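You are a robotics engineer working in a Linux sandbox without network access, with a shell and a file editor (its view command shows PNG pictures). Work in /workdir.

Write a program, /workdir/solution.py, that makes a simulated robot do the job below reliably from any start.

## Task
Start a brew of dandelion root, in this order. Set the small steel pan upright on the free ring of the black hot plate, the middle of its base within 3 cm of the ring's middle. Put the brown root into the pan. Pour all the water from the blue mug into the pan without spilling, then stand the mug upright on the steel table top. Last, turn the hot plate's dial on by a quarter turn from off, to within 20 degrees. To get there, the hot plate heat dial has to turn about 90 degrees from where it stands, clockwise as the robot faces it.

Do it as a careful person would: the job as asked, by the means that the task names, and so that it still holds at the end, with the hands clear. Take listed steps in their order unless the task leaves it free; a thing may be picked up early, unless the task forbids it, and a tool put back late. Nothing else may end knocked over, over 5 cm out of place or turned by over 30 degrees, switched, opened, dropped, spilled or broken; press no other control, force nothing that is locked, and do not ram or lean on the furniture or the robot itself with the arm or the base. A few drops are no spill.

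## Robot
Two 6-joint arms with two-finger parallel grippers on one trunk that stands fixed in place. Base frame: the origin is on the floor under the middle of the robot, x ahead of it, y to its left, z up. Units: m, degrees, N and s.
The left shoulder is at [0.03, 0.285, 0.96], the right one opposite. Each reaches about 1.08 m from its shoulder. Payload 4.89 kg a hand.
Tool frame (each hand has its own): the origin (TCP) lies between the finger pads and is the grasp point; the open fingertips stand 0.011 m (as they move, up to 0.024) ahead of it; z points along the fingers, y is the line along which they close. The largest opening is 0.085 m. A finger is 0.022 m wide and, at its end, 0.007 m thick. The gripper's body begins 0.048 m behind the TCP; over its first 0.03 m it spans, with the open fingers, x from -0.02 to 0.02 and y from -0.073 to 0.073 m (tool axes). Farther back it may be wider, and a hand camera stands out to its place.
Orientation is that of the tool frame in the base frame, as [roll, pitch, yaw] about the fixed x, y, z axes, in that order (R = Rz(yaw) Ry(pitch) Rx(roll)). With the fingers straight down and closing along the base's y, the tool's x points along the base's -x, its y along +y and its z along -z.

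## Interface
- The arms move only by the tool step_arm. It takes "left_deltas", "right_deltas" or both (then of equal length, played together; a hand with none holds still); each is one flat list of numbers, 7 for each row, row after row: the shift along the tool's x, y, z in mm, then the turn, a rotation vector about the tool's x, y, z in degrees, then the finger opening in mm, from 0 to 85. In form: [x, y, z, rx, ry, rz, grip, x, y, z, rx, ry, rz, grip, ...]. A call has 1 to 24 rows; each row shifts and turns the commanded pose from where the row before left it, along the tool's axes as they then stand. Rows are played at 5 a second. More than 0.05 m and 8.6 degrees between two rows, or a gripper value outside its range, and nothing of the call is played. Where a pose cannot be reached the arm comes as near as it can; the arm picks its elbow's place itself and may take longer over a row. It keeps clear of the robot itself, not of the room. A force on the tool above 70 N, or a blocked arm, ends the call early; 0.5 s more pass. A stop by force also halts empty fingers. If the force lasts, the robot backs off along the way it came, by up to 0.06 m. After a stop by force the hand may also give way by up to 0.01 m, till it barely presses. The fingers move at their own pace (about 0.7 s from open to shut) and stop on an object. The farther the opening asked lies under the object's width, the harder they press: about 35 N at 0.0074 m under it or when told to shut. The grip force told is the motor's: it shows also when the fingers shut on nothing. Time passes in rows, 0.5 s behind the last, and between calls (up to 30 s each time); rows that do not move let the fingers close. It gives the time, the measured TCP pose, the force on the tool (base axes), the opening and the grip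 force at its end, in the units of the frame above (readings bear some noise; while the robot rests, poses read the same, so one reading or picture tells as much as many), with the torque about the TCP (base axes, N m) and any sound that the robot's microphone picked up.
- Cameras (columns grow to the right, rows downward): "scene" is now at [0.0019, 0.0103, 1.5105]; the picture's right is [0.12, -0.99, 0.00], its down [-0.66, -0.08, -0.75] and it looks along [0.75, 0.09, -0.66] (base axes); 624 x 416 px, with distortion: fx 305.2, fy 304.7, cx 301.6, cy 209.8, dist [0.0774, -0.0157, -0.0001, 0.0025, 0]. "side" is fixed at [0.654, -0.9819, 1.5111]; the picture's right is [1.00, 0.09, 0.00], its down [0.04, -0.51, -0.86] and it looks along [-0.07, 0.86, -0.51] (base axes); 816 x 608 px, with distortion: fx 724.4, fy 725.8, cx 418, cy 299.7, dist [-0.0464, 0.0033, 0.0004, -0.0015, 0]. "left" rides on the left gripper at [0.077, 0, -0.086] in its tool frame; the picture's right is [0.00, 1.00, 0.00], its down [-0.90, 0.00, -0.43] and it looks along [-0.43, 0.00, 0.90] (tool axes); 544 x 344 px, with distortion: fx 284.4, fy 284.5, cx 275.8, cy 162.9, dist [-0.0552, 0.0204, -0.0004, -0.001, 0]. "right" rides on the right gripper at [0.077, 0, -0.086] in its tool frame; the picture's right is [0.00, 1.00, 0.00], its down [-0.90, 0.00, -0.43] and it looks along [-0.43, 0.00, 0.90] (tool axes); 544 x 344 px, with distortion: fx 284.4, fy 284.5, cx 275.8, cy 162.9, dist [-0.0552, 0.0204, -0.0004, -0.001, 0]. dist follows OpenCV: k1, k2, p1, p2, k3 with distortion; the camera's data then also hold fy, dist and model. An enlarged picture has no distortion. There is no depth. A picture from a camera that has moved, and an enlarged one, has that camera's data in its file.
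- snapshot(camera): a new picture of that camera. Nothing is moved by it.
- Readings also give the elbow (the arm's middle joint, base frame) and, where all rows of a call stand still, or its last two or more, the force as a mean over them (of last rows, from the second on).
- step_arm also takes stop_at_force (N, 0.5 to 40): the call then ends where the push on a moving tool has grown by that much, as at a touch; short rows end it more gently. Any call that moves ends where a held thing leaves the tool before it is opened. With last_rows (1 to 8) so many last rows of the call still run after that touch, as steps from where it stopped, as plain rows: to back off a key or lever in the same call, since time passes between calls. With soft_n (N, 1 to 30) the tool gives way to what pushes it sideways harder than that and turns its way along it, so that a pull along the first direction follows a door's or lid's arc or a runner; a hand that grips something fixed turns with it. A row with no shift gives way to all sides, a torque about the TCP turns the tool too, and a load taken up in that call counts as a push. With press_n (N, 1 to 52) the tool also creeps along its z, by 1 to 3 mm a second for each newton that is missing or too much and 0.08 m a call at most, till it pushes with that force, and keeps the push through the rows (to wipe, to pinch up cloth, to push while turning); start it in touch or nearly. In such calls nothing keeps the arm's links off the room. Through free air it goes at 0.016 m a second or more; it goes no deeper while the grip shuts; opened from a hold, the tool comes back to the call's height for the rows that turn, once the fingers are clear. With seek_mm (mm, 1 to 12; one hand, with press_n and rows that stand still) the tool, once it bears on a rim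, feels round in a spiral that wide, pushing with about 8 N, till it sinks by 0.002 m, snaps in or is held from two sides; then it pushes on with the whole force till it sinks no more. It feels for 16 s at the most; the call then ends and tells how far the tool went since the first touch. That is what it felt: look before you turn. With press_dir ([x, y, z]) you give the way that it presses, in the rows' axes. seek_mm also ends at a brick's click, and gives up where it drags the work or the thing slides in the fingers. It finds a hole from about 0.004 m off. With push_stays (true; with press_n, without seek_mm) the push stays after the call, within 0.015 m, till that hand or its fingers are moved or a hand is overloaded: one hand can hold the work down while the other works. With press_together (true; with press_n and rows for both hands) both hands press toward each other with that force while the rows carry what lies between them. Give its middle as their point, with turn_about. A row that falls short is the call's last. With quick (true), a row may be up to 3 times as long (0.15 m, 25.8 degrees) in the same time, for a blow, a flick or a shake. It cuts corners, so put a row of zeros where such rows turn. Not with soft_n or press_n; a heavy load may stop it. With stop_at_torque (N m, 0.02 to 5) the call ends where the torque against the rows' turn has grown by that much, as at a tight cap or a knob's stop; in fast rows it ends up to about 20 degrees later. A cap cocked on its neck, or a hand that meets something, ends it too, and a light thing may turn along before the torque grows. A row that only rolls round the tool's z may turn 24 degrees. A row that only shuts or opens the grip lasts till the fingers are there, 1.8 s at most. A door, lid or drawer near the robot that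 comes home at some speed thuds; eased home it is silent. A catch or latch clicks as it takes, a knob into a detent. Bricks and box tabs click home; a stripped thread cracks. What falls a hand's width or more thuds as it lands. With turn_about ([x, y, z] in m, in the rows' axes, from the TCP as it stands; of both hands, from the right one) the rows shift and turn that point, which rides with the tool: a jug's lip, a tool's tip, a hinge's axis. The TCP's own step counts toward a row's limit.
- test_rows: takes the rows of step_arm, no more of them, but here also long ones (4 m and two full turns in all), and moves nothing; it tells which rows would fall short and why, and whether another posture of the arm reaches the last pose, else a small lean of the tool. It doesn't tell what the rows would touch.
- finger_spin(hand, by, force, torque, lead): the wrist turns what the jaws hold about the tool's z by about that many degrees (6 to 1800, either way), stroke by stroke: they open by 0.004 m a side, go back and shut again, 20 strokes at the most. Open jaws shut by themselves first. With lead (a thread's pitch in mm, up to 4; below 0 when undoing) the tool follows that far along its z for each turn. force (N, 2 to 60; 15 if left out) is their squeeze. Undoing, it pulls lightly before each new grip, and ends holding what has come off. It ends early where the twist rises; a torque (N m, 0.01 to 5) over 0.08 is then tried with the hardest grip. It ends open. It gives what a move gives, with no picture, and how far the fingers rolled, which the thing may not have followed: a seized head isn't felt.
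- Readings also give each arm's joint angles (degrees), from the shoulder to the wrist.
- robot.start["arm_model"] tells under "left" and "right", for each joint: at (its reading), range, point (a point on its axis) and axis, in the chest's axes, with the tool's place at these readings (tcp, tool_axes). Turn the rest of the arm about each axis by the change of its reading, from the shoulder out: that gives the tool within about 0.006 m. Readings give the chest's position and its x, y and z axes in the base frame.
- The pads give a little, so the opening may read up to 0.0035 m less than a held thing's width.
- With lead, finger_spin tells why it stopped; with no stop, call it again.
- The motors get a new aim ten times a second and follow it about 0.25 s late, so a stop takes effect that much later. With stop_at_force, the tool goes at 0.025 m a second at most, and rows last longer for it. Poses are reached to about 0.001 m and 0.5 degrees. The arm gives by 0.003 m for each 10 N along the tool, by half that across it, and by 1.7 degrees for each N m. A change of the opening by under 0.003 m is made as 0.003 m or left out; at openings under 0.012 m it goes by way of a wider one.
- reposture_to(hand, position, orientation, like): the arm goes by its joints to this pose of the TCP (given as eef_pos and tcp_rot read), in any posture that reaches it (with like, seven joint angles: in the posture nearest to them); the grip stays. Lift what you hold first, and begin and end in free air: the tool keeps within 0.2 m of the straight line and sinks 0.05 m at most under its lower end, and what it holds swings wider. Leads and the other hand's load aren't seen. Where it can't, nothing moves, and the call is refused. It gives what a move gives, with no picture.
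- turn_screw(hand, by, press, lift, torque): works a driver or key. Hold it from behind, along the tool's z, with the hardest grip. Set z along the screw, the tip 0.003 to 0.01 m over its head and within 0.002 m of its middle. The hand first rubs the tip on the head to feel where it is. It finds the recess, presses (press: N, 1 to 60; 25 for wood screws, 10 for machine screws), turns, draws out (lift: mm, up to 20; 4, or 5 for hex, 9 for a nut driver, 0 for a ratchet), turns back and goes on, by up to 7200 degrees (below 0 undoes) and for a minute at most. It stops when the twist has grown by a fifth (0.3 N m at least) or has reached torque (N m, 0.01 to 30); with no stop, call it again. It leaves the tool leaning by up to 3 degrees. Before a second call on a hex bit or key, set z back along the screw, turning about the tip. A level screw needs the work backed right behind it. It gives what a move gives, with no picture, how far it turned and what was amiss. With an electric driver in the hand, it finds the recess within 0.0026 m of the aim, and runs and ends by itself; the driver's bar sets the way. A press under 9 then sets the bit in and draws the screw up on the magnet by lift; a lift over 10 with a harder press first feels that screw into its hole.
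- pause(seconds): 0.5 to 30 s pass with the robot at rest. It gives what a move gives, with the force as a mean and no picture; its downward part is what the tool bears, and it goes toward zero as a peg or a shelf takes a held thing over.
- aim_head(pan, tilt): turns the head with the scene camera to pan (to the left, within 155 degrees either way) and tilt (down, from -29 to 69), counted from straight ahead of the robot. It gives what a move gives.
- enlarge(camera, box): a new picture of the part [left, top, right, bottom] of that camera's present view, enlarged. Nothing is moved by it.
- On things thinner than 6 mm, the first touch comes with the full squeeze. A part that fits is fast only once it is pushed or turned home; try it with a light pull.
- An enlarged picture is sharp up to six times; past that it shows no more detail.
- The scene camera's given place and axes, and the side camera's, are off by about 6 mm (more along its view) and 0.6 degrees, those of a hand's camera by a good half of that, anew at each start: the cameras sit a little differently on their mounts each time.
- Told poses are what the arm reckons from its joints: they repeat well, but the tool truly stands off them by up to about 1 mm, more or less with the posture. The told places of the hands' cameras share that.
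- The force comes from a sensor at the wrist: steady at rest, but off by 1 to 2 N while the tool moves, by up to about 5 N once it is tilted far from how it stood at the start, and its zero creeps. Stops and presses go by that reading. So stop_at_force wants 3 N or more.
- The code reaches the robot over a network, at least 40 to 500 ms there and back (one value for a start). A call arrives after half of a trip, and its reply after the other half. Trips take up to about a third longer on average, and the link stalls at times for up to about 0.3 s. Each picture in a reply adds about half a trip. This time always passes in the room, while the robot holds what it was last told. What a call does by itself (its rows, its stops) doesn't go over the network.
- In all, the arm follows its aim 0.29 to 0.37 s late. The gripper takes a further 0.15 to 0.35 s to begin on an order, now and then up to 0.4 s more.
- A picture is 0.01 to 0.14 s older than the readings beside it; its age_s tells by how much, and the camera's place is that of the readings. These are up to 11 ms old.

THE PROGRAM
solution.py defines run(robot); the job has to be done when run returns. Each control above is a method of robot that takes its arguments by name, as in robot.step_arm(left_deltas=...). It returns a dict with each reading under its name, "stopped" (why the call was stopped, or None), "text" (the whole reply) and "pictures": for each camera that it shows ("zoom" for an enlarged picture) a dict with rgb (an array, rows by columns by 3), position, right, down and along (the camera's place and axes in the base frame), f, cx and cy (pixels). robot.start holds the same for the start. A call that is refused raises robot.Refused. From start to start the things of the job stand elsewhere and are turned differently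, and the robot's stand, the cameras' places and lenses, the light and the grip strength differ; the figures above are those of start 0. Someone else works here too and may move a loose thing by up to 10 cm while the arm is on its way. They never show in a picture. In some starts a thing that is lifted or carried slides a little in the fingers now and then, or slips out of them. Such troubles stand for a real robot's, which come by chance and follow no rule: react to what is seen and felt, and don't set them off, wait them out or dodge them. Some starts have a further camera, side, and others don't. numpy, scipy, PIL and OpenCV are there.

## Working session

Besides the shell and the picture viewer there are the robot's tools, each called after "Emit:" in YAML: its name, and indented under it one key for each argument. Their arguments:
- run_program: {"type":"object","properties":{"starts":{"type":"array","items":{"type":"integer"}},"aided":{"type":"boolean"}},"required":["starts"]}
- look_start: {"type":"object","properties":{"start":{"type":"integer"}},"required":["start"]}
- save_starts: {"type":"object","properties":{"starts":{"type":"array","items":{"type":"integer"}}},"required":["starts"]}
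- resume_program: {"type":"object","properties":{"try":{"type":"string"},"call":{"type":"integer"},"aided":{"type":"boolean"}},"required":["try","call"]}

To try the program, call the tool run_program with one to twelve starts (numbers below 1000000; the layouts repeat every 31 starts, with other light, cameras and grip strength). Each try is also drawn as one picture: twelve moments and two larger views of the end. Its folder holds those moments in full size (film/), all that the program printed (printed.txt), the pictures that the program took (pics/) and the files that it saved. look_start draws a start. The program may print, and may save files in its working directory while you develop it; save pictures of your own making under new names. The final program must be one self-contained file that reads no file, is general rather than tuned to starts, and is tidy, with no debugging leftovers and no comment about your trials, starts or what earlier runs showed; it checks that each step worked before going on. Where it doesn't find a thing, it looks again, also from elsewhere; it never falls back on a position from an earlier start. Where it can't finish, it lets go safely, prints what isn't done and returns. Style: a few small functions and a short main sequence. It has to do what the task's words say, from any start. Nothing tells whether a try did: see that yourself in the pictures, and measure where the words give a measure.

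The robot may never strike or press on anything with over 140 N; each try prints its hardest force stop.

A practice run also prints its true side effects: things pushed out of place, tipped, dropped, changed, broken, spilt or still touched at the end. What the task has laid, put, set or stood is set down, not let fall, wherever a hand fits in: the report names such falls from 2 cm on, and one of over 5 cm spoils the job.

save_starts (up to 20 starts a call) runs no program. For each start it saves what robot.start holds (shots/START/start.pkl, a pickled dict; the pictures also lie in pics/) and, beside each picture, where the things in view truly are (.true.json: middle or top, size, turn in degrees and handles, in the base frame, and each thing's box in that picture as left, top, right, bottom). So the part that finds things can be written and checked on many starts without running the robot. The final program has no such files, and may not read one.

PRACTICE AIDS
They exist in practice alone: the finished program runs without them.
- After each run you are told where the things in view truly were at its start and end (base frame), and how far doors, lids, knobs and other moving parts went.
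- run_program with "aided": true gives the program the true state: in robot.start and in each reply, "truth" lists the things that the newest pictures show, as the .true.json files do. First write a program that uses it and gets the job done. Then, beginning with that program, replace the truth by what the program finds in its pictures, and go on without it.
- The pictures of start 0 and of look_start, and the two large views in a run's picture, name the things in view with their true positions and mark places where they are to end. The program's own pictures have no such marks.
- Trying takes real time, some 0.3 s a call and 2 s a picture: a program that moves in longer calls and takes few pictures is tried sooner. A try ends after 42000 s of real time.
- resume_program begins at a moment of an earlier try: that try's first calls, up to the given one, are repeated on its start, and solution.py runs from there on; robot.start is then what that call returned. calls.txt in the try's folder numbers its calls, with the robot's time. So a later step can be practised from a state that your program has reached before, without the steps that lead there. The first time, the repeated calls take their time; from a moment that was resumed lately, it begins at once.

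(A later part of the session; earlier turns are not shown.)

```bash
cd /workdir; ls; ls dev; wc -l solution.py; cmp solution.py dev/final_151.py && echo same
```

```text
__pycache__
dev
pics
runs
shots
solution.py
start0
base.py
build.sh
dbg.sh
e_base.py
e_c2.py
e_c3.py
e_c4.py
e_conf.py
e_geo.py
e_glance.py
e_glance2.py
e_glance3.py
e_grip.py
e_h2.py
e_h3.py
e_h4.py
e_h5.py
e_h6.py
e_h7.py
e_h8.py
e_held.py
e_hp.py
e_hp2.py
e_hr.py
e_hr2.py
e_hr3.py
e_hr4.py
e_hr5.py
e_lip.py
e_lip2.py
e_mask.py
e_pan.py
e_pan2.py
e_pinch.py
e_plate.py
e_prof.py
e_puddle.py
e_rep.py
e_rest.py
e_rip.py
e_root.py
e_show.py
e_show2.py
e_show3.py
e_ves.py
final.sh
final_136.py
final_146.py
final_151.py
gl.png
gl2.png
held_root.pkl
k34.py
k48.py
lip.pkl
logs.py
m1.jpg
m2.jpg
m212.png
m242.png
mk_look.py
mk_mugs.py
mk_spill.py
mont.py
mugs_135.png
mugs_146.png
old_core.py
old_job.py
old_job112.py
old_job121.py
old_plan.py
old_plan112.py
old_plan121.py
p_core.py
p_debug.py
p_hand0.py
p_job.py
p_plan.py
p_see.py
p_stub.py
t_clear.py
t_feas.py
t_ik.py
t_mock.py
t_moved.py
t_moved2.py
t_plan.py
t_pour.py
t_root.py
t_route.py
t_why.py
table.py
table2.py
tools.py
undef.py
v134
v136
v146
v151
x_carry.py
x_carry2.py
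x_carry3.py
x_carry4.py
x_exact.py
x_g.sh
x_g2.sh
x_look.py
x_mk.py
x_mk2.py
x_mk3.py
x_pour.py
x_pre.py
x_pre2.py
x_pre3.py
x_prov.py
x_q.py
x_root.py
x_spill.py
x_spill2.py
x_v.sh
x_w.sh
x_y.sh
x_z.sh
xm.py
xq.sh
xs.sh
1257 solution.py
same
```

```bash
cd /workdir; sed -n 1,420p solution.py
```

```text
"""Start a brew of dandelion root: pan on the ring, root into the pan, water from the mug, dial a quarter turn on.

The hot plate is found first, and gives the frame of the workplace. Each thing is then found by matching a model of it
to the hand camera's pictures. Grasps and routes are chosen with a model of the arm. Every step is checked by a look or
by the fingers, and is begun again if it went wrong.
"""
from collections import namedtuple
from functools import partial
from itertools import product

import cv2
import numpy as np
from scipy.spatial.transform import Rotation

# ---------------------------------------------------------------- poses (4x4 matrices; m, degrees)


def shift(x=0.0, y=0.0, z=0.0):
    pose = np.eye(4)
    pose[:3, 3] = x, y, z
    return pose


def turn(x=0.0, y=0.0, z=0.0):
    pose = np.eye(4)
    pose[:3, :3] = Rotation.from_rotvec([x, y, z], degrees=True).as_matrix()
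    return pose


def lifted(pose, by):
    return shift(z=by) @ pose


def inv(pose):
    return np.linalg.inv(pose)


def mapped(pose, points):
    """Points given in the frame `pose`, in the frame that `pose` is given in."""
    return np.asarray(points, float) @ pose[:3, :3].T + pose[:3, 3]


def mapped_by_each(poses, points):
    return np.asarray(points, float) @ poses[:, :3, :3].transpose(0, 2, 1) + poses[:, None, :3, 3]


def bearing(vector):
    return np.degrees(np.arctan2(vector[1], vector[0]))


def aim(azimuth=0.0, lean=0.0):
    """Fingers down, leaning ahead by `lean` toward `azimuth`, the hand camera behind them."""
    return turn(z=azimuth) @ turn(y=180 - lean)


def gap(a, b):
    """Distance and angle between two poses."""
    cosine = (np.trace(a[:3, :3].T @ b[:3, :3]) - 1) / 2
    return np.linalg.norm(a[:3, 3] - b[:3, 3]), np.degrees(np.arccos(np.clip(cosine, -1, 1)))


def stride(a, b):
    """Distance and angle between two poses as one length."""
    return np.dot(gap(a, b), (1, 0.002))


def blend(a, b, parts):
    """The poses at these parts of the way from a to b."""
    parts = np.asarray(parts)[:, None]
    axis = Rotation.from_matrix(a[:3, :3].T @ b[:3, :3]).as_rotvec()
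    poses = np.tile(np.eye(4), (len(parts), 1, 1))
    poses[:, :3, :3] = a[:3, :3] @ Rotation.from_rotvec(parts * axis).as_matrix()
    poses[:, :3, 3] = a[:3, 3] + parts * (b[:3, 3] - a[:3, 3])
    return poses


def between(path, step=0.04, twist=8.0):
    """The path after its first pose, filled in so that no step is longer than given."""
    filled = []
    for a, b in zip(path, path[1:]):
        count = int(max(1, *np.ceil(np.divide(gap(a, b), (step, twist)))))
        filled.extend(blend(a, b, np.arange(1, count + 1) / count))
    return filled


def poses_at(points, turns=(0, 0, 0)):
    poses = np.tile(np.eye(4), (len(points), 1, 1))
    poses[:, :3, 3], poses[:, :3, :3] = points, Rotation.from_rotvec(turns, degrees=True).as_matrix()
    return poses


def nudges(x=0, y=0, z=0, roll=0, pitch=0, yaw=0):
    """Every combination of these shifts and turns, as poses."""
    table = np.stack(np.meshgrid(x, y, z, roll, pitch, yaw), -1).reshape(-1, 6).astype(float)
    return poses_at(table[:, :3], table[:, 3:])


def first(entry):
    return entry[0]


# ---------------------------------------------------------------- the workplace and its things

TABLE_Z, PLATE_Z, TABLE_EDGE = 0.9, 0.965, -0.291
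FURNITURE = [  # x, y, z spans from the floor under the ring's middle, x toward the wall
    ((TABLE_EDGE, 0.31), (-1.5, 0.95), (0.0, TABLE_Z)),    # table and counter
    ((-0.188, 0.15), (-0.145, 0.145), (TABLE_Z, 0.93)),    # hot plate, whose front slopes
    ((-0.18, 0.15), (-0.143, 0.143), (0.93, PLATE_Z)),
    ((-0.21, -0.18), (-0.097, -0.063), (0.92, 0.954)),     # its dial
    ((-0.122, 0.195), (0.425, 0.875), (TABLE_Z, 1.175)),   # oven
    ((-0.143, -0.12), (0.45, 0.49), (0.975, 1.11)),        # its dials
    ((-0.172, -0.12), (0.53, 0.855), (1.125, 1.15)),       # its handle
    ((0.24, 0.33), (-0.5, 0.4), (1.05, 1.19)),             # sockets
    ((0.31, 0.6), (-2.0, 2.0), (0.0, 3.0)),                # wall
    ((-0.12, 0.17), (-0.7, -0.38), (TABLE_Z, 1.16))]       # kettle
TRUNK = [((-0.11, -0.03), (-0.04, 0.04), (0.8, 1.45)), ((-0.11, 0.06), (-0.08, 0.08), (1.42, 1.6)),  # mast, head
         ((-0.12, 0.18), (-0.56, 0.56), (0.0, 0.8)),                                                  # beam
         ((-0.04, 0.16), (0.32, 0.52), (0.8, 1.03)), ((-0.04, 0.16), (-0.52, -0.32), (0.8, 1.03))]   # shoulders
DIAL = shift(-0.186, -0.08, 0.934) @ turn(y=12.7)  # its foot on the panel, x along its axis into the plate

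# A vessel's frame lies in the middle of its base, with x toward its handle. Its parts are balls round handle and spout.
Vessel = namedtuple("Vessel", "name middle wall rim height opening parts")
PAN = Vessel("pan", (0.03, 0, 0.07), 0.065, 0.070, 0.070, 32,
             np.r_[np.linspace((0.085, 0, 0.057, 0.015), (0.206, 0, 0.087, 0.015), 6), [(0, -0.07, 0.06, 0.015)]])
MUG = Vessel("mug", (0, 0, 0.08), 0.039, 0.043, 0.080, 44,
             np.array([(0.05, 0, 0.06, 0.011), (0.065, 0, 0.052, 0.011), (0.058, 0, 0.03, 0.011)]))
ROOT = namedtuple("Root", "name middle")("root", (0, 0, 0))  # its frame lies in its middle, with x toward the thick end
ROOT_LINE = np.linspace((-0.06, 0, 0), (0.06, 0, 0), 13)


def block(frame, xs, ys, zs, rounding=0.0):
    """An obstacle: a box in `frame`, widened all round its z by `rounding`."""
    spans = np.array([xs, ys, zs], float)
    return inv(frame @ shift(*spans.mean(1))), np.ptp(spans, axis=1) / 2, rounding


def ball_blocks(frame, balls):
    return [block(frame, (x, x), (y, y), (z - r, z + r), r) for x, y, z, r in balls]


def vessel_blocks(vessel, pose):
    return [block(pose, (0, 0), (0, 0), (0, vessel.height), vessel.rim)] + ball_blocks(pose, vessel.parts)


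def circle(radius, z=0.0, count=8):
    angles = np.arange(count) * 2 * np.pi / count
    return np.c_[radius * np.cos(angles), radius * np.sin(angles), np.full(count, z)]


def vessel_balls(vessel, hold):
    """Balls round a vessel, in the frame of the tool that holds it at `hold`."""
    body = np.r_[circle(vessel.rim - 0.01, 0.01), circle(vessel.rim - 0.01, vessel.height - 0.01)]
    balls = np.r_[np.c_[body, np.full(len(body), 0.012)], vessel.parts]
    return np.c_[mapped(inv(hold), balls[:, :3]), balls[:, 3]]


# ---------------------------------------------------------------- reach, room and routes

HEAD, ARM_BASE = np.array([0.0, 0.0, 1.51]), np.array([0.06, 0.42, 0.96])
UPPER_ARM, FOREARM, WRIST_ASIDE, WRIST_LINK, HAND_LENGTH = 0.425, 0.392, 0.134, 0.1, 0.242
JOINT_RANGE = np.array([[-165, -85, 14, -58, 18, -168], [165, 105, 156, 265, 162, 168]])
FINGER = [(0.017, 0.004, 0.011), (0.033, -0.022, 0.011), (0.045, -0.04, 0.011), (0.055, -0.064, 0.014)]
HAND_BALLS = np.array([(0, side * y, z, r) for y, z, r in FINGER for side in (1, -1)] + [  # x, y, z, radius
    (0, 0, -0.045, 0.021), (0, 0, -0.11, 0.04), (0, 0, -0.15, 0.042), (0, 0, -0.195, 0.046), (0, 0, -0.242, 0.06),
    (0.08, 0, -0.098, 0.024), (-0.043, 0, -0.088, 0.021), (-0.043, 0, -0.112, 0.021)])
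NO_LOAD = np.zeros((0, 4))


def mirror(side):
    return np.array([1, 1 if side == "left" else -1, 1])


def posture(side, poses):
    """For tool poses: the joint angles with the elbow up (NaN out of reach), and balls round the links."""
    tool_x, tool_z, tcp = (poses[:, :3, k] * mirror(side) for k in (0, 2, 3))
    wrist = tcp - HAND_LENGTH * tool_z - ARM_BASE
    with np.errstate(invalid="ignore"):
        pan = -np.arctan2(wrist[:, 1], wrist[:, 0]) - np.arcsin(WRIST_ASIDE / np.hypot(*wrist[:, :2].T))
        out, across = np.c_[np.cos(pan), -np.sin(pan), 0 * pan], np.c_[np.sin(pan), np.cos(pan), 0 * pan]
        link = np.cross(tool_z, across)
        link /= np.linalg.norm(link, axis=1, keepdims=True)
        knuckle = wrist - WRIST_LINK * link
        far, high = np.sum(knuckle * out, 1), knuckle[:, 2]
        bend = np.arccos((far ** 2 + high ** 2 - UPPER_ARM ** 2 - FOREARM ** 2) / (2 * UPPER_ARM * FOREARM))
    lift = np.arctan2(far, high) - np.arctan2(FOREARM * np.sin(bend), UPPER_ARM + FOREARM * np.cos(bend))
    pitch = lift + bend + np.arctan2(link[:, 2], np.sum(link * out, 1))
    swing = np.arccos(np.clip(-np.sum(tool_z * across, 1), -1, 1))
    roll = np.arctan2(np.sum(np.cross(link, tool_x) * tool_z, 1), -np.sum(link * tool_x, 1))
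    elbow = UPPER_ARM * (out * np.sin(lift)[:, None] + np.outer(np.cos(lift), [0, 0, 1]))
    outer = knuckle + WRIST_ASIDE * across
    spots = [knuckle, elbow - WRIST_ASIDE * across] + [elbow + k * (outer - elbow) for k in np.linspace(0, 1, 6)]
    links = (np.stack(spots, 1) + ARM_BASE) * mirror(side)
    return np.degrees(np.c_[pan, lift, bend, pitch, swing, roll]), links, [.06, .075, .07, .055, .05, .05, .05, .06]


def arm_blocks(side, pose):
    """An arm at rest, as an obstacle for the other."""
    _, (links,), radii = posture(side, pose[None])
    arm = np.c_[links, np.add(radii, 0.03)][[1, 2, 4, 6]]
    return ball_blocks(np.eye(4), arm) + ball_blocks(pose, [(0, 0, -0.12, 0.13)])


def arm_hides(side, pose, eye, spot):
    """Whether an arm stands between an eye and a spot."""
    _, (links,), _ = posture(side, pose[None])
    upper_arm = links[1] + np.outer((0.2, 0.4, 0.6), ARM_BASE * mirror(side) - links[2])
    sight = (spot - eye) / np.linalg.norm(spot - eye)
    return np.linalg.norm(np.cross(np.r_[links, upper_arm] - eye, sight), axis=1).min() < 0.075


def clearance(centres, radii, blocks):
    """For each set of balls, the least room between any of them and any of the blocks."""
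    rooms = []
    for into_block, half, rounding in blocks:
        over = np.abs(mapped(into_block, centres)) - half
        aside = np.linalg.norm(np.maximum(over[..., :2], 0), axis=-1) - rounding
        rooms.append(np.hypot(np.maximum(aside, 0), np.maximum(over[..., 2], 0)) - radii)
    return np.min(rooms, axis=(0, 2))


def forearm_room(links, poses, balls):
    """For each pose, the least room between the arm's own forearm and these balls round the hand."""
    offsets, forearm = mapped_by_each(poses, balls[:, :3]) - links[:, 2:3], links[:, 7:8] - links[:, 2:3]
    along = np.clip(np.sum(offsets * forearm, -1, keepdims=True) / FOREARM ** 2, 0, 1)
    return np.min(np.linalg.norm(offsets - along * forearm, axis=-1) - balls[:, 3], axis=1) - 0.053


def ease_at(side, poses, blocks, load):
    """How well an arm can take these poses in turn: below 0 not at all, at 1 with room to spare."""
    joints, links, link_radii = posture(side, poses)
    if np.isnan(joints).any() or np.abs(np.diff(joints, axis=0, prepend=joints[:1])).max() > 45:
        return np.full(len(poses), -9.0)
    spare = np.minimum(joints - JOINT_RANGE[0], JOINT_RANGE[1] - joints).min(1)
    balls = np.r_[HAND_BALLS, load]
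    centres = np.concatenate([mapped_by_each(poses, balls[:, :3]), links], 1)
    room = np.minimum(clearance(centres, np.r_[balls[:, 3], link_radii], blocks),
                      forearm_room(links, poses, balls[balls[:, 2] > -0.13]))
    return np.minimum(np.minimum(spare / 20, room / 0.03), 1.0)


def ease(side, path, blocks, load=NO_LOAD):
    return ease_at(side, np.array(path[:1] + between(path)), blocks, load).min()


def ways(side, start, goal, loaded):
    """Paths to choose from: straight, higher, drawn in toward the arm, and untwisting the wrist half way."""
    def outward(pose):
        return bearing(pose[:3, 3] - ARM_BASE * mirror(side))

    def via(pose, height, draw):
        return shift(*mapped(turn(z=outward(pose)), (-draw, 0, height - pose[2, 3]))) @ pose

    if not loaded:
        yield [start, goal]
    for rise, draw_start, draw_goal in product((0, 0.04, 0.09, 0.16, 0.26), *[(0, 0.07, 0.16, -0.07)] * 2):
        height = max(start[2, 3], goal[2, 3]) + rise
        a, b = via(start, height, draw_start), via(goal, height, draw_goal)
        yield [start, a, b, goal]
        for end in (a, b) if loaded else (a, aim(0, 20)):
            middle = shift(*(a + b)[:3, 3] / 2)
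            middle[:3, :3] = turn(z=outward(middle) + 90 - bearing(end[:3, 1]))[:3, :3] @ end[:3, :3]
            yield [start, a, middle, b, goal]


def route(side, start, goal, blocks, load=NO_LOAD):
    """The best way from start to goal, as (ease, path). Close to its ends it may be as tight as they are."""
    def length(path):
        return sum(map(stride, path, path[1:]))

    def score(path):
        poses = np.array(path[:1] + between(path, step=0.02))
        eases = ease_at(side, poses, blocks, load)
        gone = np.r_[0, np.cumsum(np.linalg.norm(np.diff(poses[:, :3, 3], axis=0), axis=1))]
        hoped = np.minimum(np.minimum(eases[0] + 8 * gone, eases[-1] + 8 * (gone[-1] - gone)), 1.0)
        least = np.minimum(hoped - 0.15, 0.0)
        return ((eases - least) / (hoped - least)).min() if eases.min() > -1 else -9.0

    best = (-10.0, None)
    for path in sorted(ways(side, start, goal, len(load)), key=length):
        best = max(best, (score(path), path), key=first)
        if best[0] > 0.85:
            break
    return best


# ---------------------------------------------------------------- plans

HANG = 6.5        # a vessel that is pinched by its rim hangs this far off the line of the fingers
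HOVER = 0.06      # the hand comes down on a thing from this far above its grasp
CARRY = 0.08      # a vessel is brought this far above its place, so that it stays clear if it slides in the fingers
ROOT_SLOPE = 33   # the root is longer than the pan is wide, so it goes in aslant
ROOT_GRIP = 6.7   # mm; some 4 mm under the root's width, which holds it without crushing it
LIP_BACK = 0.019  # the mug's lip is held this far short of the pan's middle
EMPTY_TILT = 100  # tipped this far, the mug runs dry
ROOT_SEAT = (0, 0, 0.0185)                        # on the tool, where the fingertips hold the root
CAMERA = shift(0.077, 0, -0.086) @ turn(y=-25.4)  # on the tool, z along its view

Plan = namedtuple("Plan", "score grasp hold path")


def pinches(side, vessel, pose, blocks, leans):
    """The rim pinches within reach, as (ease, grasp, hold): the tool in the vessel's frame, standing and hanging."""
    found, blocks = [], blocks + ball_blocks(pose, vessel.parts)
    open_fingers = np.array([(0, sign * (vessel.opening / 2000 + y), z, 0.011)
                             for y, z in ((0.001, 0.004), (0.016, -0.022)) for sign in (1, -1)])
    for azimuth, wall, lean in product(range(0, 360, 12), (1, -1), leans):
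        spot = turn(z=azimuth) @ shift(0.00008 * lean, wall * vessel.wall, vessel.height - 0.022 + 0.00022 * abs(lean))
        tool = aim(0, lean) @ shift(z=-0.005)
        grasp, hold = spot @ tool, spot @ turn(x=-wall * HANG) @ tool
        score = ease(side, [pose @ grasp, lifted(pose @ hold, 0.03), lifted(pose @ grasp, HOVER)], blocks, open_fingers)
        if score > 0:
            found.append((score * (1 - abs(lean) / 250 - 0.1 * (lean < 0)), grasp, hold))
    return found


def with_route(side, options, start_of, blocks, load_of):
    """Of the best few plans, the one that is best when the way to its path's beginning is counted too."""
    best = None
    for plan in sorted(options, key=first, reverse=True)[:20]:
        if plan.score <= 0 or best and best.score >= 0.7 * plan.score:
            break
        score = plan.score * min(1.0, route(side, start_of(plan), plan.path[0], blocks, load_of(plan))[0] / 0.6)
        if score > (best.score if best else 0):
            best = plan._replace(score=score)
    return best


def dial_pose(dial, angle, out=0.016, up=0.0):
    """The hand over the dial with its fingers on the round body, swung clockwise by `angle`."""
    return dial @ turn(x=angle) @ shift(-out, 0, up) @ aim(0, 15) @ shift(z=-0.014)


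def plan_carry(side, vessel, pose, places, blocks):
    """Pinch a vessel and stand it at one of these places, turning it no more than need be."""
    options, leans = [], (10, 22, 33, 42, 50) + (() if vessel is MUG else (-33, -45))  # the mug's side has to show
    for (score, grasp, hold), place in product(pinches(side, vessel, pose, blocks, leans), places):
        path = [lifted(place @ hold, CARRY), place @ hold]
        score = min(score, ease(side, path, blocks))
        twist = abs(grasp[1, 3]) / vessel.wall  # the handle's weight would turn the vessel in the fingers
        options.append(Plan(score * (1 - gap(pose, place)[1] / 900 - twist / 6), grasp, hold, path))
    return with_route(side, options, lambda plan: lifted(pose @ plan.hold, 0.03), blocks,
                      lambda plan: vessel_balls(vessel, plan.hold))


def plan_pull(side, pan, plate, blocks):
    """Grip the pan's handle and slide the pan to a nearer place between the hot plate and the oven."""
    options = []
    for lean, x, y, heading in product((30, 15, 45, -15), (0.04, 0.07, 0.1), (0.235, 0.265), (165, 180, 195)):
        grasp = shift(0.16, 0, 0.076) @ aim(180, lean) @ shift(z=-0.005)
        start, goal = pan @ grasp, plate @ shift(x, y, TABLE_Z) @ turn(z=heading) @ grasp
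        score = min(ease(side, [lifted(start, HOVER), start, goal, lifted(goal, HOVER)], blocks),
                    2 * ease(side, list(blend(start, goal, (0.5, 1))), blocks, vessel_balls(PAN, grasp)[8:]))
        options.append(Plan(score * (1 - 4 * x - gap(start, goal)[1] / 200), grasp, grasp, [goal]))
    best = max(options, key=first)
    return best if best.score > 0 else None


def ring_places(plate):
    """The pan on the ring with its handle out of the way of the later steps."""
    return [plate @ shift(z=PLATE_Z) @ turn(z=a) for a in (-120, -90, -60, 45, 70, 95)]


def table_places(plate):
    """The mug on the stretch of table that the pan has left free."""
    return [plate @ shift(-0.17, 0.28, TABLE_Z) @ turn(z=a) for a in range(0, 360, 20)]


def root_pose(pan, azimuth, aside):
    """The root aslant in the pan, its x toward the lower end."""
    return pan @ turn(z=azimuth) @ shift(-0.006 - 12 * aside ** 2, aside, 0.047) @ turn(y=ROOT_SLOPE)


def stream_room(mug, root):
    """How far the root lies to one side of the line along which a tipped mug pours; water splashes off it."""
    offsets = (mapped(root, ROOT_LINE) - mug[:3, 3]) @ turn(z=bearing(mug[:3, 2]))[:3, 1]
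    return max(offsets.min(), -offsets.max())


def root_grasps(side, root, blocks, alongs=(0.015,), tilts=(0,)):
    """The grasps across the root's thicker half for which there is room, as (liking, grasp), the best first."""
    found = []
    for along, facing, lean, tilt in product(alongs, (0, 180), (-20, -10, 0, 10, 20), tilts):
        tips = 0.0015 + 0.011 * abs(np.sin(np.radians(lean))) + 0.014 * abs(np.sin(np.radians(tilt)))
        grasp = shift(along, 0, tips - 0.007) @ turn(x=tilt) @ aim(facing, lean) @ shift(z=-0.024)
        score = ease(side, [root @ grasp, root @ grasp @ shift(z=-HOVER)], blocks)
        if score > 0.22:
            found.append((min(score, 0.3) - abs(lean) / 200 - abs(tilt) / 200 - along, grasp))
    return sorted(found, key=first, reverse=True)


def plan_draw(side, root, plate, blocks):
    """A slanting grasp that fits where an upright one doesn't, and the open place to which it slides the root."""
    grasps = root_grasps(side, root, blocks, alongs=(0.015, 0.04), tilts=(10, -10, 15, -15, 22, -22))
    for (_, grasp), by in product(grasps, (0.032, 0.02)):
        drawn = root @ shift(y=np.copysign(by, -grasp[1, 2]))
        if (inv(plate) @ drawn)[0, 3] > TABLE_EDGE + 0.02:
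            return grasp, drawn
    return None, None


def plan_root(side, root, pan, tipped_mug, blocks):
    """Grasp the root and lay it into the pan beside the coming stream, either end first."""
    around, options = blocks + vessel_blocks(PAN, pan), []
    wall = [block(pan @ shift(*spot), (0, 0), (0, 0), (0, PAN.height), 0.006) for spot in circle(0.068, count=24)]
    lies = [root_pose(pan, *lie) for lie in product(range(0, 360, 10), (0.022, -0.022, 0.012, -0.012))]
    lies = sorted(lies, key=partial(stream_room, tipped_mug))[-40:]
    for (liking, grasp), flip, lie in product(root_grasps(side, root, around), (0, 180), lies):
        hold = turn(z=flip) @ grasp
        path = [lifted(lie @ hold, 0.085), lie @ hold]
        room = ease(side, path, blocks + wall + ball_blocks(pan, PAN.parts[:-1]))
        if room > 0.05:
            merit = min(room, 0.3) + 25 * stream_room(tipped_mug, lie) - gap(root @ grasp, path[1])[1] / 1500
            options.append(Plan(0.3 + liking + merit, grasp, hold, path))
    return with_route(side, options, lambda plan: lifted(root @ plan.grasp, 0.03), around,
                      lambda plan: root_balls(plan.hold))


def plan_lift(side, start, hold, blocks):
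    """The nearest pose from which the hand can raise the root without catching an end of it under something."""
    def liking(pose):
```

```bash
cd /workdir; sed -n 420,800p solution.py
```

```text
    def liking(pose):
        return min(ease(side, [lifted(pose, 0.025)], blocks, root_balls(hold)), 0.35) - 6 * gap(start, pose)[0]

    steps = np.linspace(-0.018, 0.018, 7)
    return max(nudges(x=steps, y=steps) @ start, key=liking)


def root_balls(hold):
    return np.c_[mapped(inv(hold), ROOT_LINE[::3]), np.full(5, 0.008)]


def pour_pose(tilt):
    """The mug in the pan's frame, x toward its lip. That is held low and well back, so a surge stays in the pan."""
    slope = np.radians(np.clip(tilt, 1, 90))
    rise = 0.018 + np.cos(slope) * min(MUG.height, (PAN.rim - LIP_BACK) / np.sin(slope))  # its side clears the rim
    return shift(-LIP_BACK, 0, PAN.height + rise) @ turn(y=tilt) @ shift(-MUG.rim, 0, -MUG.height)


POUR = np.array([lifted(pour_pose(0), 0.03), *map(pour_pose, [0, 15, *np.linspace(30, 115, 25)])])
LEAD_IN, STROKE, REST = slice(1, 4), slice(4, 19), slice(19, None)  # the stroke is brisk, as a slow stream dribbles


def pours(side, hold, pan, root, blocks):
    """The paths that tip a mug, held so, over a part of its rim that is far from the fingers, as (score, path)."""
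    found, across = [], bearing(-hold[:2, 1] * (hold[:2, 1] @ hold[:2, 3]))
    for mugs in (pan @ nudges(yaw=range(0, 360, 10))[:, None] @ nudges(y=(0.023, -0.023))).reshape(-1, 1, 4, 4) @ POUR:
        liking = 1 if root is None else np.interp(stream_room(mugs[-1], pan @ root), (0, 0.035), (0.3, 1))
        for aside in (25, -25, 40, -40, 55, -55):
            path = mugs @ turn(z=aside - across) @ hold
            score = ease_at(side, path, blocks, NO_LOAD).min()
            if score > 0:
                found.append((score * liking * (1 - abs(aside) / 200), list(path)))
    return found


def best_pours(found, hold, start, most_turn):
    """Of these, the best few that keep the handle out of the stream and turn the hand little from where it starts."""
    def liking(path):
        handle_rise = (path[-1] @ inv(hold))[2, 0]
        return np.interp(handle_rise, (-0.6, -0.35), (0, 1)) * (1 - gap(start, path[0])[1] / most_turn)

    return sorted([(score * liking(path), path) for score, path in found], key=first, reverse=True)[:6]


def plan_pour(side, mug, pan, root, blocks):
    """Pinch the mug so that it can be brought over the pan and tipped."""
    around, known, options = blocks + vessel_blocks(PAN, pan), {}, []
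    for score, grasp, hold in pinches(side, MUG, mug, around, (28, 38, 48)):
        kind = tuple(hold[2].round(3))  # the same all round the rim
        if kind not in known:
            known[kind] = pours(side, hold, pan, root, around)
        options += [Plan(min(score, pour_score), grasp, hold, path)
                    for pour_score, path in best_pours(known[kind], hold, mug @ hold, 900)]
    return with_route(side, options, lambda plan: lifted(mug @ plan.hold, 0.03), around,
                      lambda plan: vessel_balls(MUG, plan.hold))


def plan_stand(side, start, hold, places, blocks):
    """The place where the hand best stands the mug that it holds."""
    def liking(place):
        return ease(side, [place @ hold, lifted(place @ hold, CARRY)], blocks) - gap(start, place @ hold)[1] / 600

    return max(places, key=liking)


def parked(side, aside=0):
    sign = mirror(side)[1]
    return turn(z=-sign * abs(aside) / 2) @ shift(0.3, sign * 0.7, 1.32) @ aim(sign * 30)


def viewpoints(side, start, spot, distance, blocks, facing):
    """The poses from which the hand camera has a free view of a spot; first those near, and looking along `facing`."""
    sight = np.c_[mapped(CAMERA, np.linspace((0, 0, 0.1), (0, 0, distance - 0.1), 4)), np.full(4, 0.015)]
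    options = []
    for azimuth, slant in product(range(0, 360, 15), (-25, -10, 10, 25, 35, 45, 55, 65)):
        camera = shift(*spot) @ aim(azimuth, slant) @ shift(z=-distance)
        pose, askew = camera @ inv(CAMERA), np.degrees(np.arccos(np.clip(camera[:3, 2] @ facing, -1, 1)))
        score = ease(side, [pose], blocks, sight)
        if score > 0.4 and askew < 56:
            options.append((score - askew / 90 - (25 - min(slant, 25)) / 200 - gap(start, pose)[1] / 600, pose))
    return [pose for _, pose in sorted(options, key=first, reverse=True)]


# ---------------------------------------------------------------- seeing: models of the things are matched to pictures


def blur(image, sigma):
    return cv2.GaussianBlur(image, (0, 0), sigma)


class View:
    """A picture, as the features by which things are told: edges, darkness, blue and brown."""

    def __init__(self, picture, opening=None):
        self.picture, self.eye = picture, np.array(picture["position"])
        self.axes = np.array([picture["right"], picture["down"], picture["along"]])
        logs = np.log(blur(picture["rgb"].astype("f4"), 0.7) + 25)
        red, green, blue = logs.transpose(2, 0, 1)
        self.dark, self.blue = -logs.mean(2), blue - np.maximum(red, green)
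        self.brown = np.minimum(blur(green - blue, 0.8), 3 * blur(red - green, 0.8))
        self.seen = np.pad(np.ones(np.subtract(red.shape, 4), "f4"), 2)
        for sign in (1, -1) if opening is not None else ():
            self.hide_finger(sign, opening / 2)
        down, right = np.gradient(logs, axis=(0, 1))
        slope = np.mean((right + 1j * down) ** 2, axis=2)  # squared, so that light-to-dark counts like dark-to-light
        size = np.sqrt(np.abs(slope))
        edges = slope / (size + 1e-6) / (blur(size, 4) + 0.015)
        self.edges = blur(edges.real, 1.0) + 1j * blur(edges.imag, 1.0)

    def hide_finger(self, sign, aside):
        tool = np.eye(4)
        tool[:3] = np.c_[-self.axes[1], self.axes[0], self.axes[2], self.eye]
        tip = 0.026 - 7 * aside ** 2
        pad = [(x, aside + y, z) for x in (-0.012, 0.012) for y in (-0.001, 0.008) for z in (tip, tip - 0.04)]
        links = [(x, y, z) for x in (-0.014, 0.014) for y, z in (
            (aside, tip - 0.04), (aside + 0.024, tip - 0.034), (0.07, -0.06), (0.0, -0.062))]
        for corners in (pad, links):
            pixels = self.pixels(mapped(tool @ inv(CAMERA), np.multiply(corners, (1, sign, 1))))
            cv2.fillConvexPoly(self.seen, cv2.convexHull(np.c_[pixels.real, pixels.imag].astype("i4")), 0)

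    def scale(self, points):
        """Pixels to the metre at these points."""
        return self.picture["f"] / np.maximum((points - self.eye) @ self.axes[2], 0.01)

    def pixels(self, points):
        """Where points show, as column + 1j * row."""
        camera, local = self.picture, (points - self.eye) @ self.axes.T
        x, y = (np.clip(local[..., k] / np.maximum(local[..., 2], 1e-3), -1.5, 1.5) for k in (0, 1))
        (k1, k2, p1, p2, k3), r2 = camera.get("dist", [0] * 5), x * x + y * y
        bulge = 1 + r2 * (k1 + r2 * (k2 + r2 * k3)) + 2 * (p1 * y + p2 * x)
        return (camera["cx"] + camera["f"] * (x * bulge + p2 * r2)
                + 1j * (camera["cy"] + camera.get("fy", camera["f"]) * (y * bulge + p1 * r2)))

    def at(self, image, pixels):
        return image[np.clip(pixels.imag + 0.5, 0, image.shape[0] - 1).astype(int),
                     np.clip(pixels.real + 0.5, 0, image.shape[1] - 1).astype(int)]

    def spots(self, height, step):
        """The points at this height that show at every so many pixels."""
        rows, columns = np.mgrid[0:self.seen.shape[0]:step, 0:self.seen.shape[1]:step].reshape(2, -1)
        camera = self.picture
        rays = np.c_[columns - camera["cx"], rows - camera["cy"], np.full(len(rows), camera["f"])] @ self.axes
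        rays = rays[rays[:, 2] < -0.25 * camera["f"]]
        return self.eye + rays * (height - self.eye[2]) / rays[:, 2:]

    def mean(self, values, pixels):
        """The mean over what isn't hidden, scaled down where much is."""
        seen = self.at(self.seen, pixels)
        return (values * seen).sum(-1) / np.maximum(seen.sum(-1), 0.6 * seen.shape[-1])

    def outline(self, poses, *lines):
        """For each pose, how well the picture's edges follow these lines of a model."""
        traces = [self.pixels(mapped_by_each(poses, line)) for line in lines]
        middles = np.hstack([(trace[:, 1:] + trace[:, :-1]) / 2 for trace in traces])
        courses = np.hstack([np.diff(trace) for trace in traces]) + 1e-9
        return self.mean(np.minimum(-(self.at(self.edges, middles) * courses.conj() / courses).real, 1.5), middles)

    def rod(self, feature, poses, line, radii, cap):
        """For each pose, by how much a rod along this line stands out in a feature from what lies on both sides."""
        points = mapped_by_each(poses, line)
        trace = self.pixels(points)
        course, half = np.gradient(trace, axis=1) + 1e-9, radii * self.scale(points)
        across = 1j * course / np.abs(course)
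        inside = np.mean([self.at(feature, trace + across * half * k) for k in (-0.6, 0, 0.6)], 0)
        left, right = (self.at(feature, trace + across * (1.15 * half + 2.5) * k) for k in (-1, 1))
        return self.mean(np.clip((inside - np.maximum(left, right)) / cap, -1, 1), trace)


def peaks(score, poses, count, apart=0.012):
    """The best few of these poses that aren't next to a better one."""
    scores = np.concatenate([[]] + [score(poses[k:k + 5000]) for k in range(0, len(poses), 5000)])
    while count and len(poses):
        best, count = poses[scores.argmax()], count - 1
        yield best
        far = np.linalg.norm(poses[:, :3, 3] - best[:3, 3], axis=1) > apart
        poses, scores = poses[far], scores[far]


def refine(score, pose, **reach):
    """The best pose within this reach of the given one, as (score, pose)."""
    for part in (1, 0.25, 0.08):
        poses = pose @ nudges(**{way: np.linspace(-far, far, 9) * part for way, far in reach.items()})
        scores = score(poses)
        pose = poses[scores.argmax()]
    return scores.max(), pose


def best_above(least, fits):
    score, pose = max(fits, key=first, default=(0, None))
    return pose if score > least else None


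def best_heading(score, pose):
    return next(peaks(score, pose @ nudges(yaw=np.arange(0, 360, 2)), 1))


def hoop(radius, z, count=32):
    return circle(radius, z, count)[[*range(count), 0]]


PLATE_TOP = [np.linspace((*a, PLATE_Z), (*b, PLATE_Z), 17) for a, b in (
    ((-0.176, -0.14), (0.143, -0.14)), ((0.143, -0.14), (0.143, 0.14)),
    ((0.143, 0.14), (-0.176, 0.14)), ((-0.176, 0.14), (-0.176, -0.14)))]


def find_plate(view):
    """The hot plate's frame, by the two circles of its ring and the outline of its top."""
    def ring(poses):
        return view.outline(poses, hoop(0.104, PLATE_Z), hoop(0.044, PLATE_Z, 16))

    def whole(poses):
        return np.sqrt(np.maximum(ring(poses), 0) * np.maximum(view.outline(poses, *PLATE_TOP), 0))

    spots = view.spots(PLATE_Z, 2) * (1, 1, 0)
    spots = spots[np.linalg.norm(spots, axis=1) < 1.3]
    found = [refine(whole, best_heading(whole, refine(ring, pose, x=0.006, y=0.006)[1]), x=0.003, y=0.003, yaw=3)
             for pose in peaks(ring, poses_at(spots), 5)]
    return best_above(0.8, found)


def sides(line, half_widths):
    return [line + np.outer(half_widths, (0, sign, 0)) for sign in (1, -1)]


RIMS = {"pan": hoop(0.0695, 0.07), "mug": hoop(0.0425, 0.078)}
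PAN_HANDLE = np.linspace((0.075, 0, 0.055), (0.2, 0, 0.086), 16), np.interp(range(16), (4, 12), (0.0105, 0.015))
ROOT_BENDS = (-1.1, 0, 1.1)
MUG_HANDLE = (mapped(shift(0.05, 0, 0.045) @ turn(x=90), circle(0.022, count=16)[[4, 3, 2, 1, 0, 15]]),
              np.full(6, 0.0075))


def find_vessel(view, vessel, spots, guess):
    """A vessel that stands on one of these spots, by its rim and its handle."""
    def rim(poses):
        return view.outline(poses, RIMS[vessel.name])

    def handle(poses):
        if vessel is MUG:
            return 0.4 * view.outline(poses, *sides(*MUG_HANDLE)) + view.rod(view.blue, poses, *MUG_HANDLE, 0.25)
        return 0.6 * (view.outline(poses, *sides(*PAN_HANDLE)) + view.rod(view.dark, poses, *PAN_HANDLE, 0.35).clip(0))

    fits = [refine(rim, pose, x=0.005, y=0.005) for pose in peaks(rim, poses_at(spots), 8)]
    for rim_score, pose in sorted(fits, key=first, reverse=True):
        pose = best_heading(handle, pose)
        handle_score = handle(pose[None])[0]
        skin = view.at(view.blue, view.pixels(mapped(pose, np.r_[circle(MUG.wall, 0.04, 16), MUG_HANDLE[0]])))
        is_blue = np.sort(skin)[-5:].mean() > np.median(view.blue) + 0.14
        if rim_score < (0.72 if handle_score > 0.8 else 0.85) or vessel is MUG and not is_blue:
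            continue
        if handle_score > 0.33 or vessel is MUG and guess is None:
            return pose
        if vessel is PAN and guess is not None and gap(pose, guess)[0] < 0.02:  # a black handle over the black plate
            return shift(*(pose - guess)[:3, 3]) @ guess
    return None


def root_likeness(view, poses, bend=0.0):
    along = np.linspace(-0.063, 0.063, 15)
    line, radii = np.c_[along, bend * (along - 0.015) ** 2, 0 * along], 0.005 + 0.043 * along
    brown = view.rod(view.brown, poses, line[6:], radii[6:], 0.25)
    shape = view.outline(poses, *sides(line, radii)) + view.rod(view.dark, poses, line, radii, 0.5)
    return np.sqrt(np.maximum(brown, 0) * np.maximum(shape, 0))


def fit_root(view, poses, least, **reach):
    return best_above(least, [refine(partial(root_likeness, view, bend=bend), pose, **reach)
                              for pose in poses for bend in ROOT_BENDS])


def find_root(view, poses, least):
    """The root near one of these poses: a tapered, slightly bent rod that is darker and browner than its ground."""
    rough = [pose @ turn(z=flip) for pose in peaks(partial(root_likeness, view), poses, 3, 0.04) for flip in (0, 180)]
    return fit_root(view, rough, least, x=0.024, y=0.004, yaw=8)


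def find_root_in_pan(view, pan):
    lies = product(range(0, 360, 6), np.arange(-0.03, 0.031, 0.003))
    return find_root(view, np.array([root_pose(pan, *lie) for lie in lies]), 0.3)


def footholds(view, plate, height):
    """The places on the table and on the hot plate above which something at this height would show."""
    found = []
    for level in (TABLE_Z, PLATE_Z):
        spots = view.spots(level + height, 2) - (0, 0, height)
        x, y, _ = mapped(inv(plate), spots).T
        on_plate, in_oven = (abs(x + 0.0165) < 0.16) & (abs(y) < 0.14), (x > -0.125) & (y > 0.425)
        found.append(spots[(abs(x) < 0.288) & (y > -0.25) & (y < 0.9) & ~in_oven & (on_plate == (level == PLATE_Z))])
    return np.concatenate(found)


def find(view, thing, plate, guess=None):
    """The pose of a thing on the table or the hot plate, or None. A close look at a guess has to be surer."""
    if thing is not ROOT:
        return find_vessel(view, thing, footholds(view, plate, thing.height), guess)
    spots = footholds(view, plate, 0.007) + (0, 0, 0.007)
    browner = view.at(view.brown - blur(view.brown, 8), view.pixels(spots))
    poses = poses_at(spots[np.argsort(browner)[-400:]])[:, None] @ nudges(yaw=np.arange(0, 360, 10))
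    return find_root(view, poses.reshape(-1, 4, 4), 0.5 if guess is None else 0.62)


def silhouette(view, vessel, pose):
    """The lines of a vessel that show from the camera: its rim, the near side of its foot and its two flanks."""
    x, y, _ = mapped(inv(pose), view.eye)
    angles = np.arctan2(y, x) + np.arccos(min(vessel.wall / np.hypot(x, y), 1)) * np.linspace(-1, 1, 13)
    foot = np.c_[vessel.wall * np.cos(angles), vessel.wall * np.sin(angles), np.full(13, 0.003)]
    flanks = [np.linspace(end, end + (0, 0, vessel.height - 0.01), 9) for end in foot[[0, -1]]]
    return [RIMS[vessel.name], foot * (0.97, 0.97, 1)] + flanks


AROUND = nudges(x=np.arange(-0.1, 0.1, 0.003), y=np.arange(-0.1, 0.1, 0.003))


def vessel_likeness(view, vessel, pose):
    """A score for the poses near this one."""
    lines = silhouette(view, MUG, pose) if vessel is MUG else [RIMS["pan"], hoop(0.06, 0.005, 24)]
    return lambda poses: view.outline(poses, *lines)


def refit(view, thing, pose):
    """The pose of a thing that is expected within about a centimetre of the given one, or None."""
    if thing is ROOT:
        return fit_root(view, [pose], 0.35, x=0.012, y=0.012)
    likeness = vessel_likeness(view, thing, pose)
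    elsewhere = likeness(pose @ AROUND[np.linalg.norm(AROUND[:, :3, 3], axis=1) > 0.02]).max()
    fit = refine(likeness, pose, x=0.012, y=0.012, z=0.008)  # z: the camera's error
    return best_above(max(0.4, elsewhere - 0.05), [fit])


def turned_toward(point, poses):
    """These poses of a round thing, each turned about its own z to have x toward a point."""
    return poses @ nudges(yaw=bearing(np.einsum("nij,ni->jn", poses[:, :3, :3], point - poses[:, :3, 3])))


def best_slide(score, pose, grip):
    """The best pose to which a held thing can have slid and turned about the grip, as (score, pose)."""
    random, middle = np.random.default_rng(0), np.zeros(6)
    spread = np.diag(np.square([0.008, 0.001, 0.012, 8, 14, 6]))
    for _ in range(14):
        slides = random.multivariate_normal(middle, spread, 1200)
        poses = grip @ poses_at(slides[:, :3], slides[:, 3:]) @ inv(grip) @ pose
        scores = score(poses)
        best = slides[np.argsort(scores)[-60:]]
        middle, spread = best.mean(0), 1.4 * np.cov(best.T)
    return scores.max(), poses[scores.argmax()]


def find_held_mug(view, mug, tool):
    """The mug in the fingers, where it may have slid and turned from this pose: by its outline and its blue side."""
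    rim, foot, *flanks = silhouette(view, MUG, turned_toward(view.eye, mug[None])[0])
    blue = np.clip(view.blue - np.median(view.blue[view.seen == 0]), 0, 0.2) / 0.2  # bluer than the fingers
    grip = tool @ shift(z=0.01)

    def blueness(poses, out):
        wider = 1 + np.array([out, out, 0]) / MUG.wall
        border = np.r_[foot - (0, 0, out), foot + (0, 0, 0.07 + out), np.vstack(flanks) * wider]
        pixels = view.pixels(mapped_by_each(poses, border))
        return view.mean(view.at(blue, pixels), pixels)

    def likeness(poses):
        poses = turned_toward(view.eye, poses)
        contrast = np.mean([blueness(poses, -out) - blueness(poses, out) for out in (0.002, 0.006, 0.015)], 0)
        askew = np.linalg.det((inv(poses) @ grip)[:, :2, [1, 3]])  # pinching fingers close toward the mug's axis
        return contrast + view.outline(poses, rim, foot, *flanks) - 0.2 * (askew / 0.01) ** 2

    score, seen = best_slide(likeness, mug, grip)
    return best_above(0.85, [(score, seen @ turn(z=-bearing((inv(mug) @ seen)[:3, 0])))])


def find_dial(view, plate):
    """The dial, turned about its x as its bar stands, or None."""
    face = mapped(shift(-0.014) @ turn(y=90), hoop(0.0155, 0))
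    bar = sides(np.linspace((-0.023, 0, -0.014), (-0.023, 0, 0.014), 17), np.full(17, 0.0038))

    def likeness(poses):
        return (view.outline(poses, face) + view.outline(poses, *bar)) / 2

    shifts = np.arange(-0.012, 0.0121, 0.0008)
    poses = plate @ DIAL @ nudges(y=shifts, z=shifts, roll=np.arange(-40, 140, 5))
    fits = [refine(likeness, pose, y=0.001, z=0.001, roll=6) for pose in peaks(likeness, poses, 3, 0.002)]
    return best_above(0.45, fits)
```

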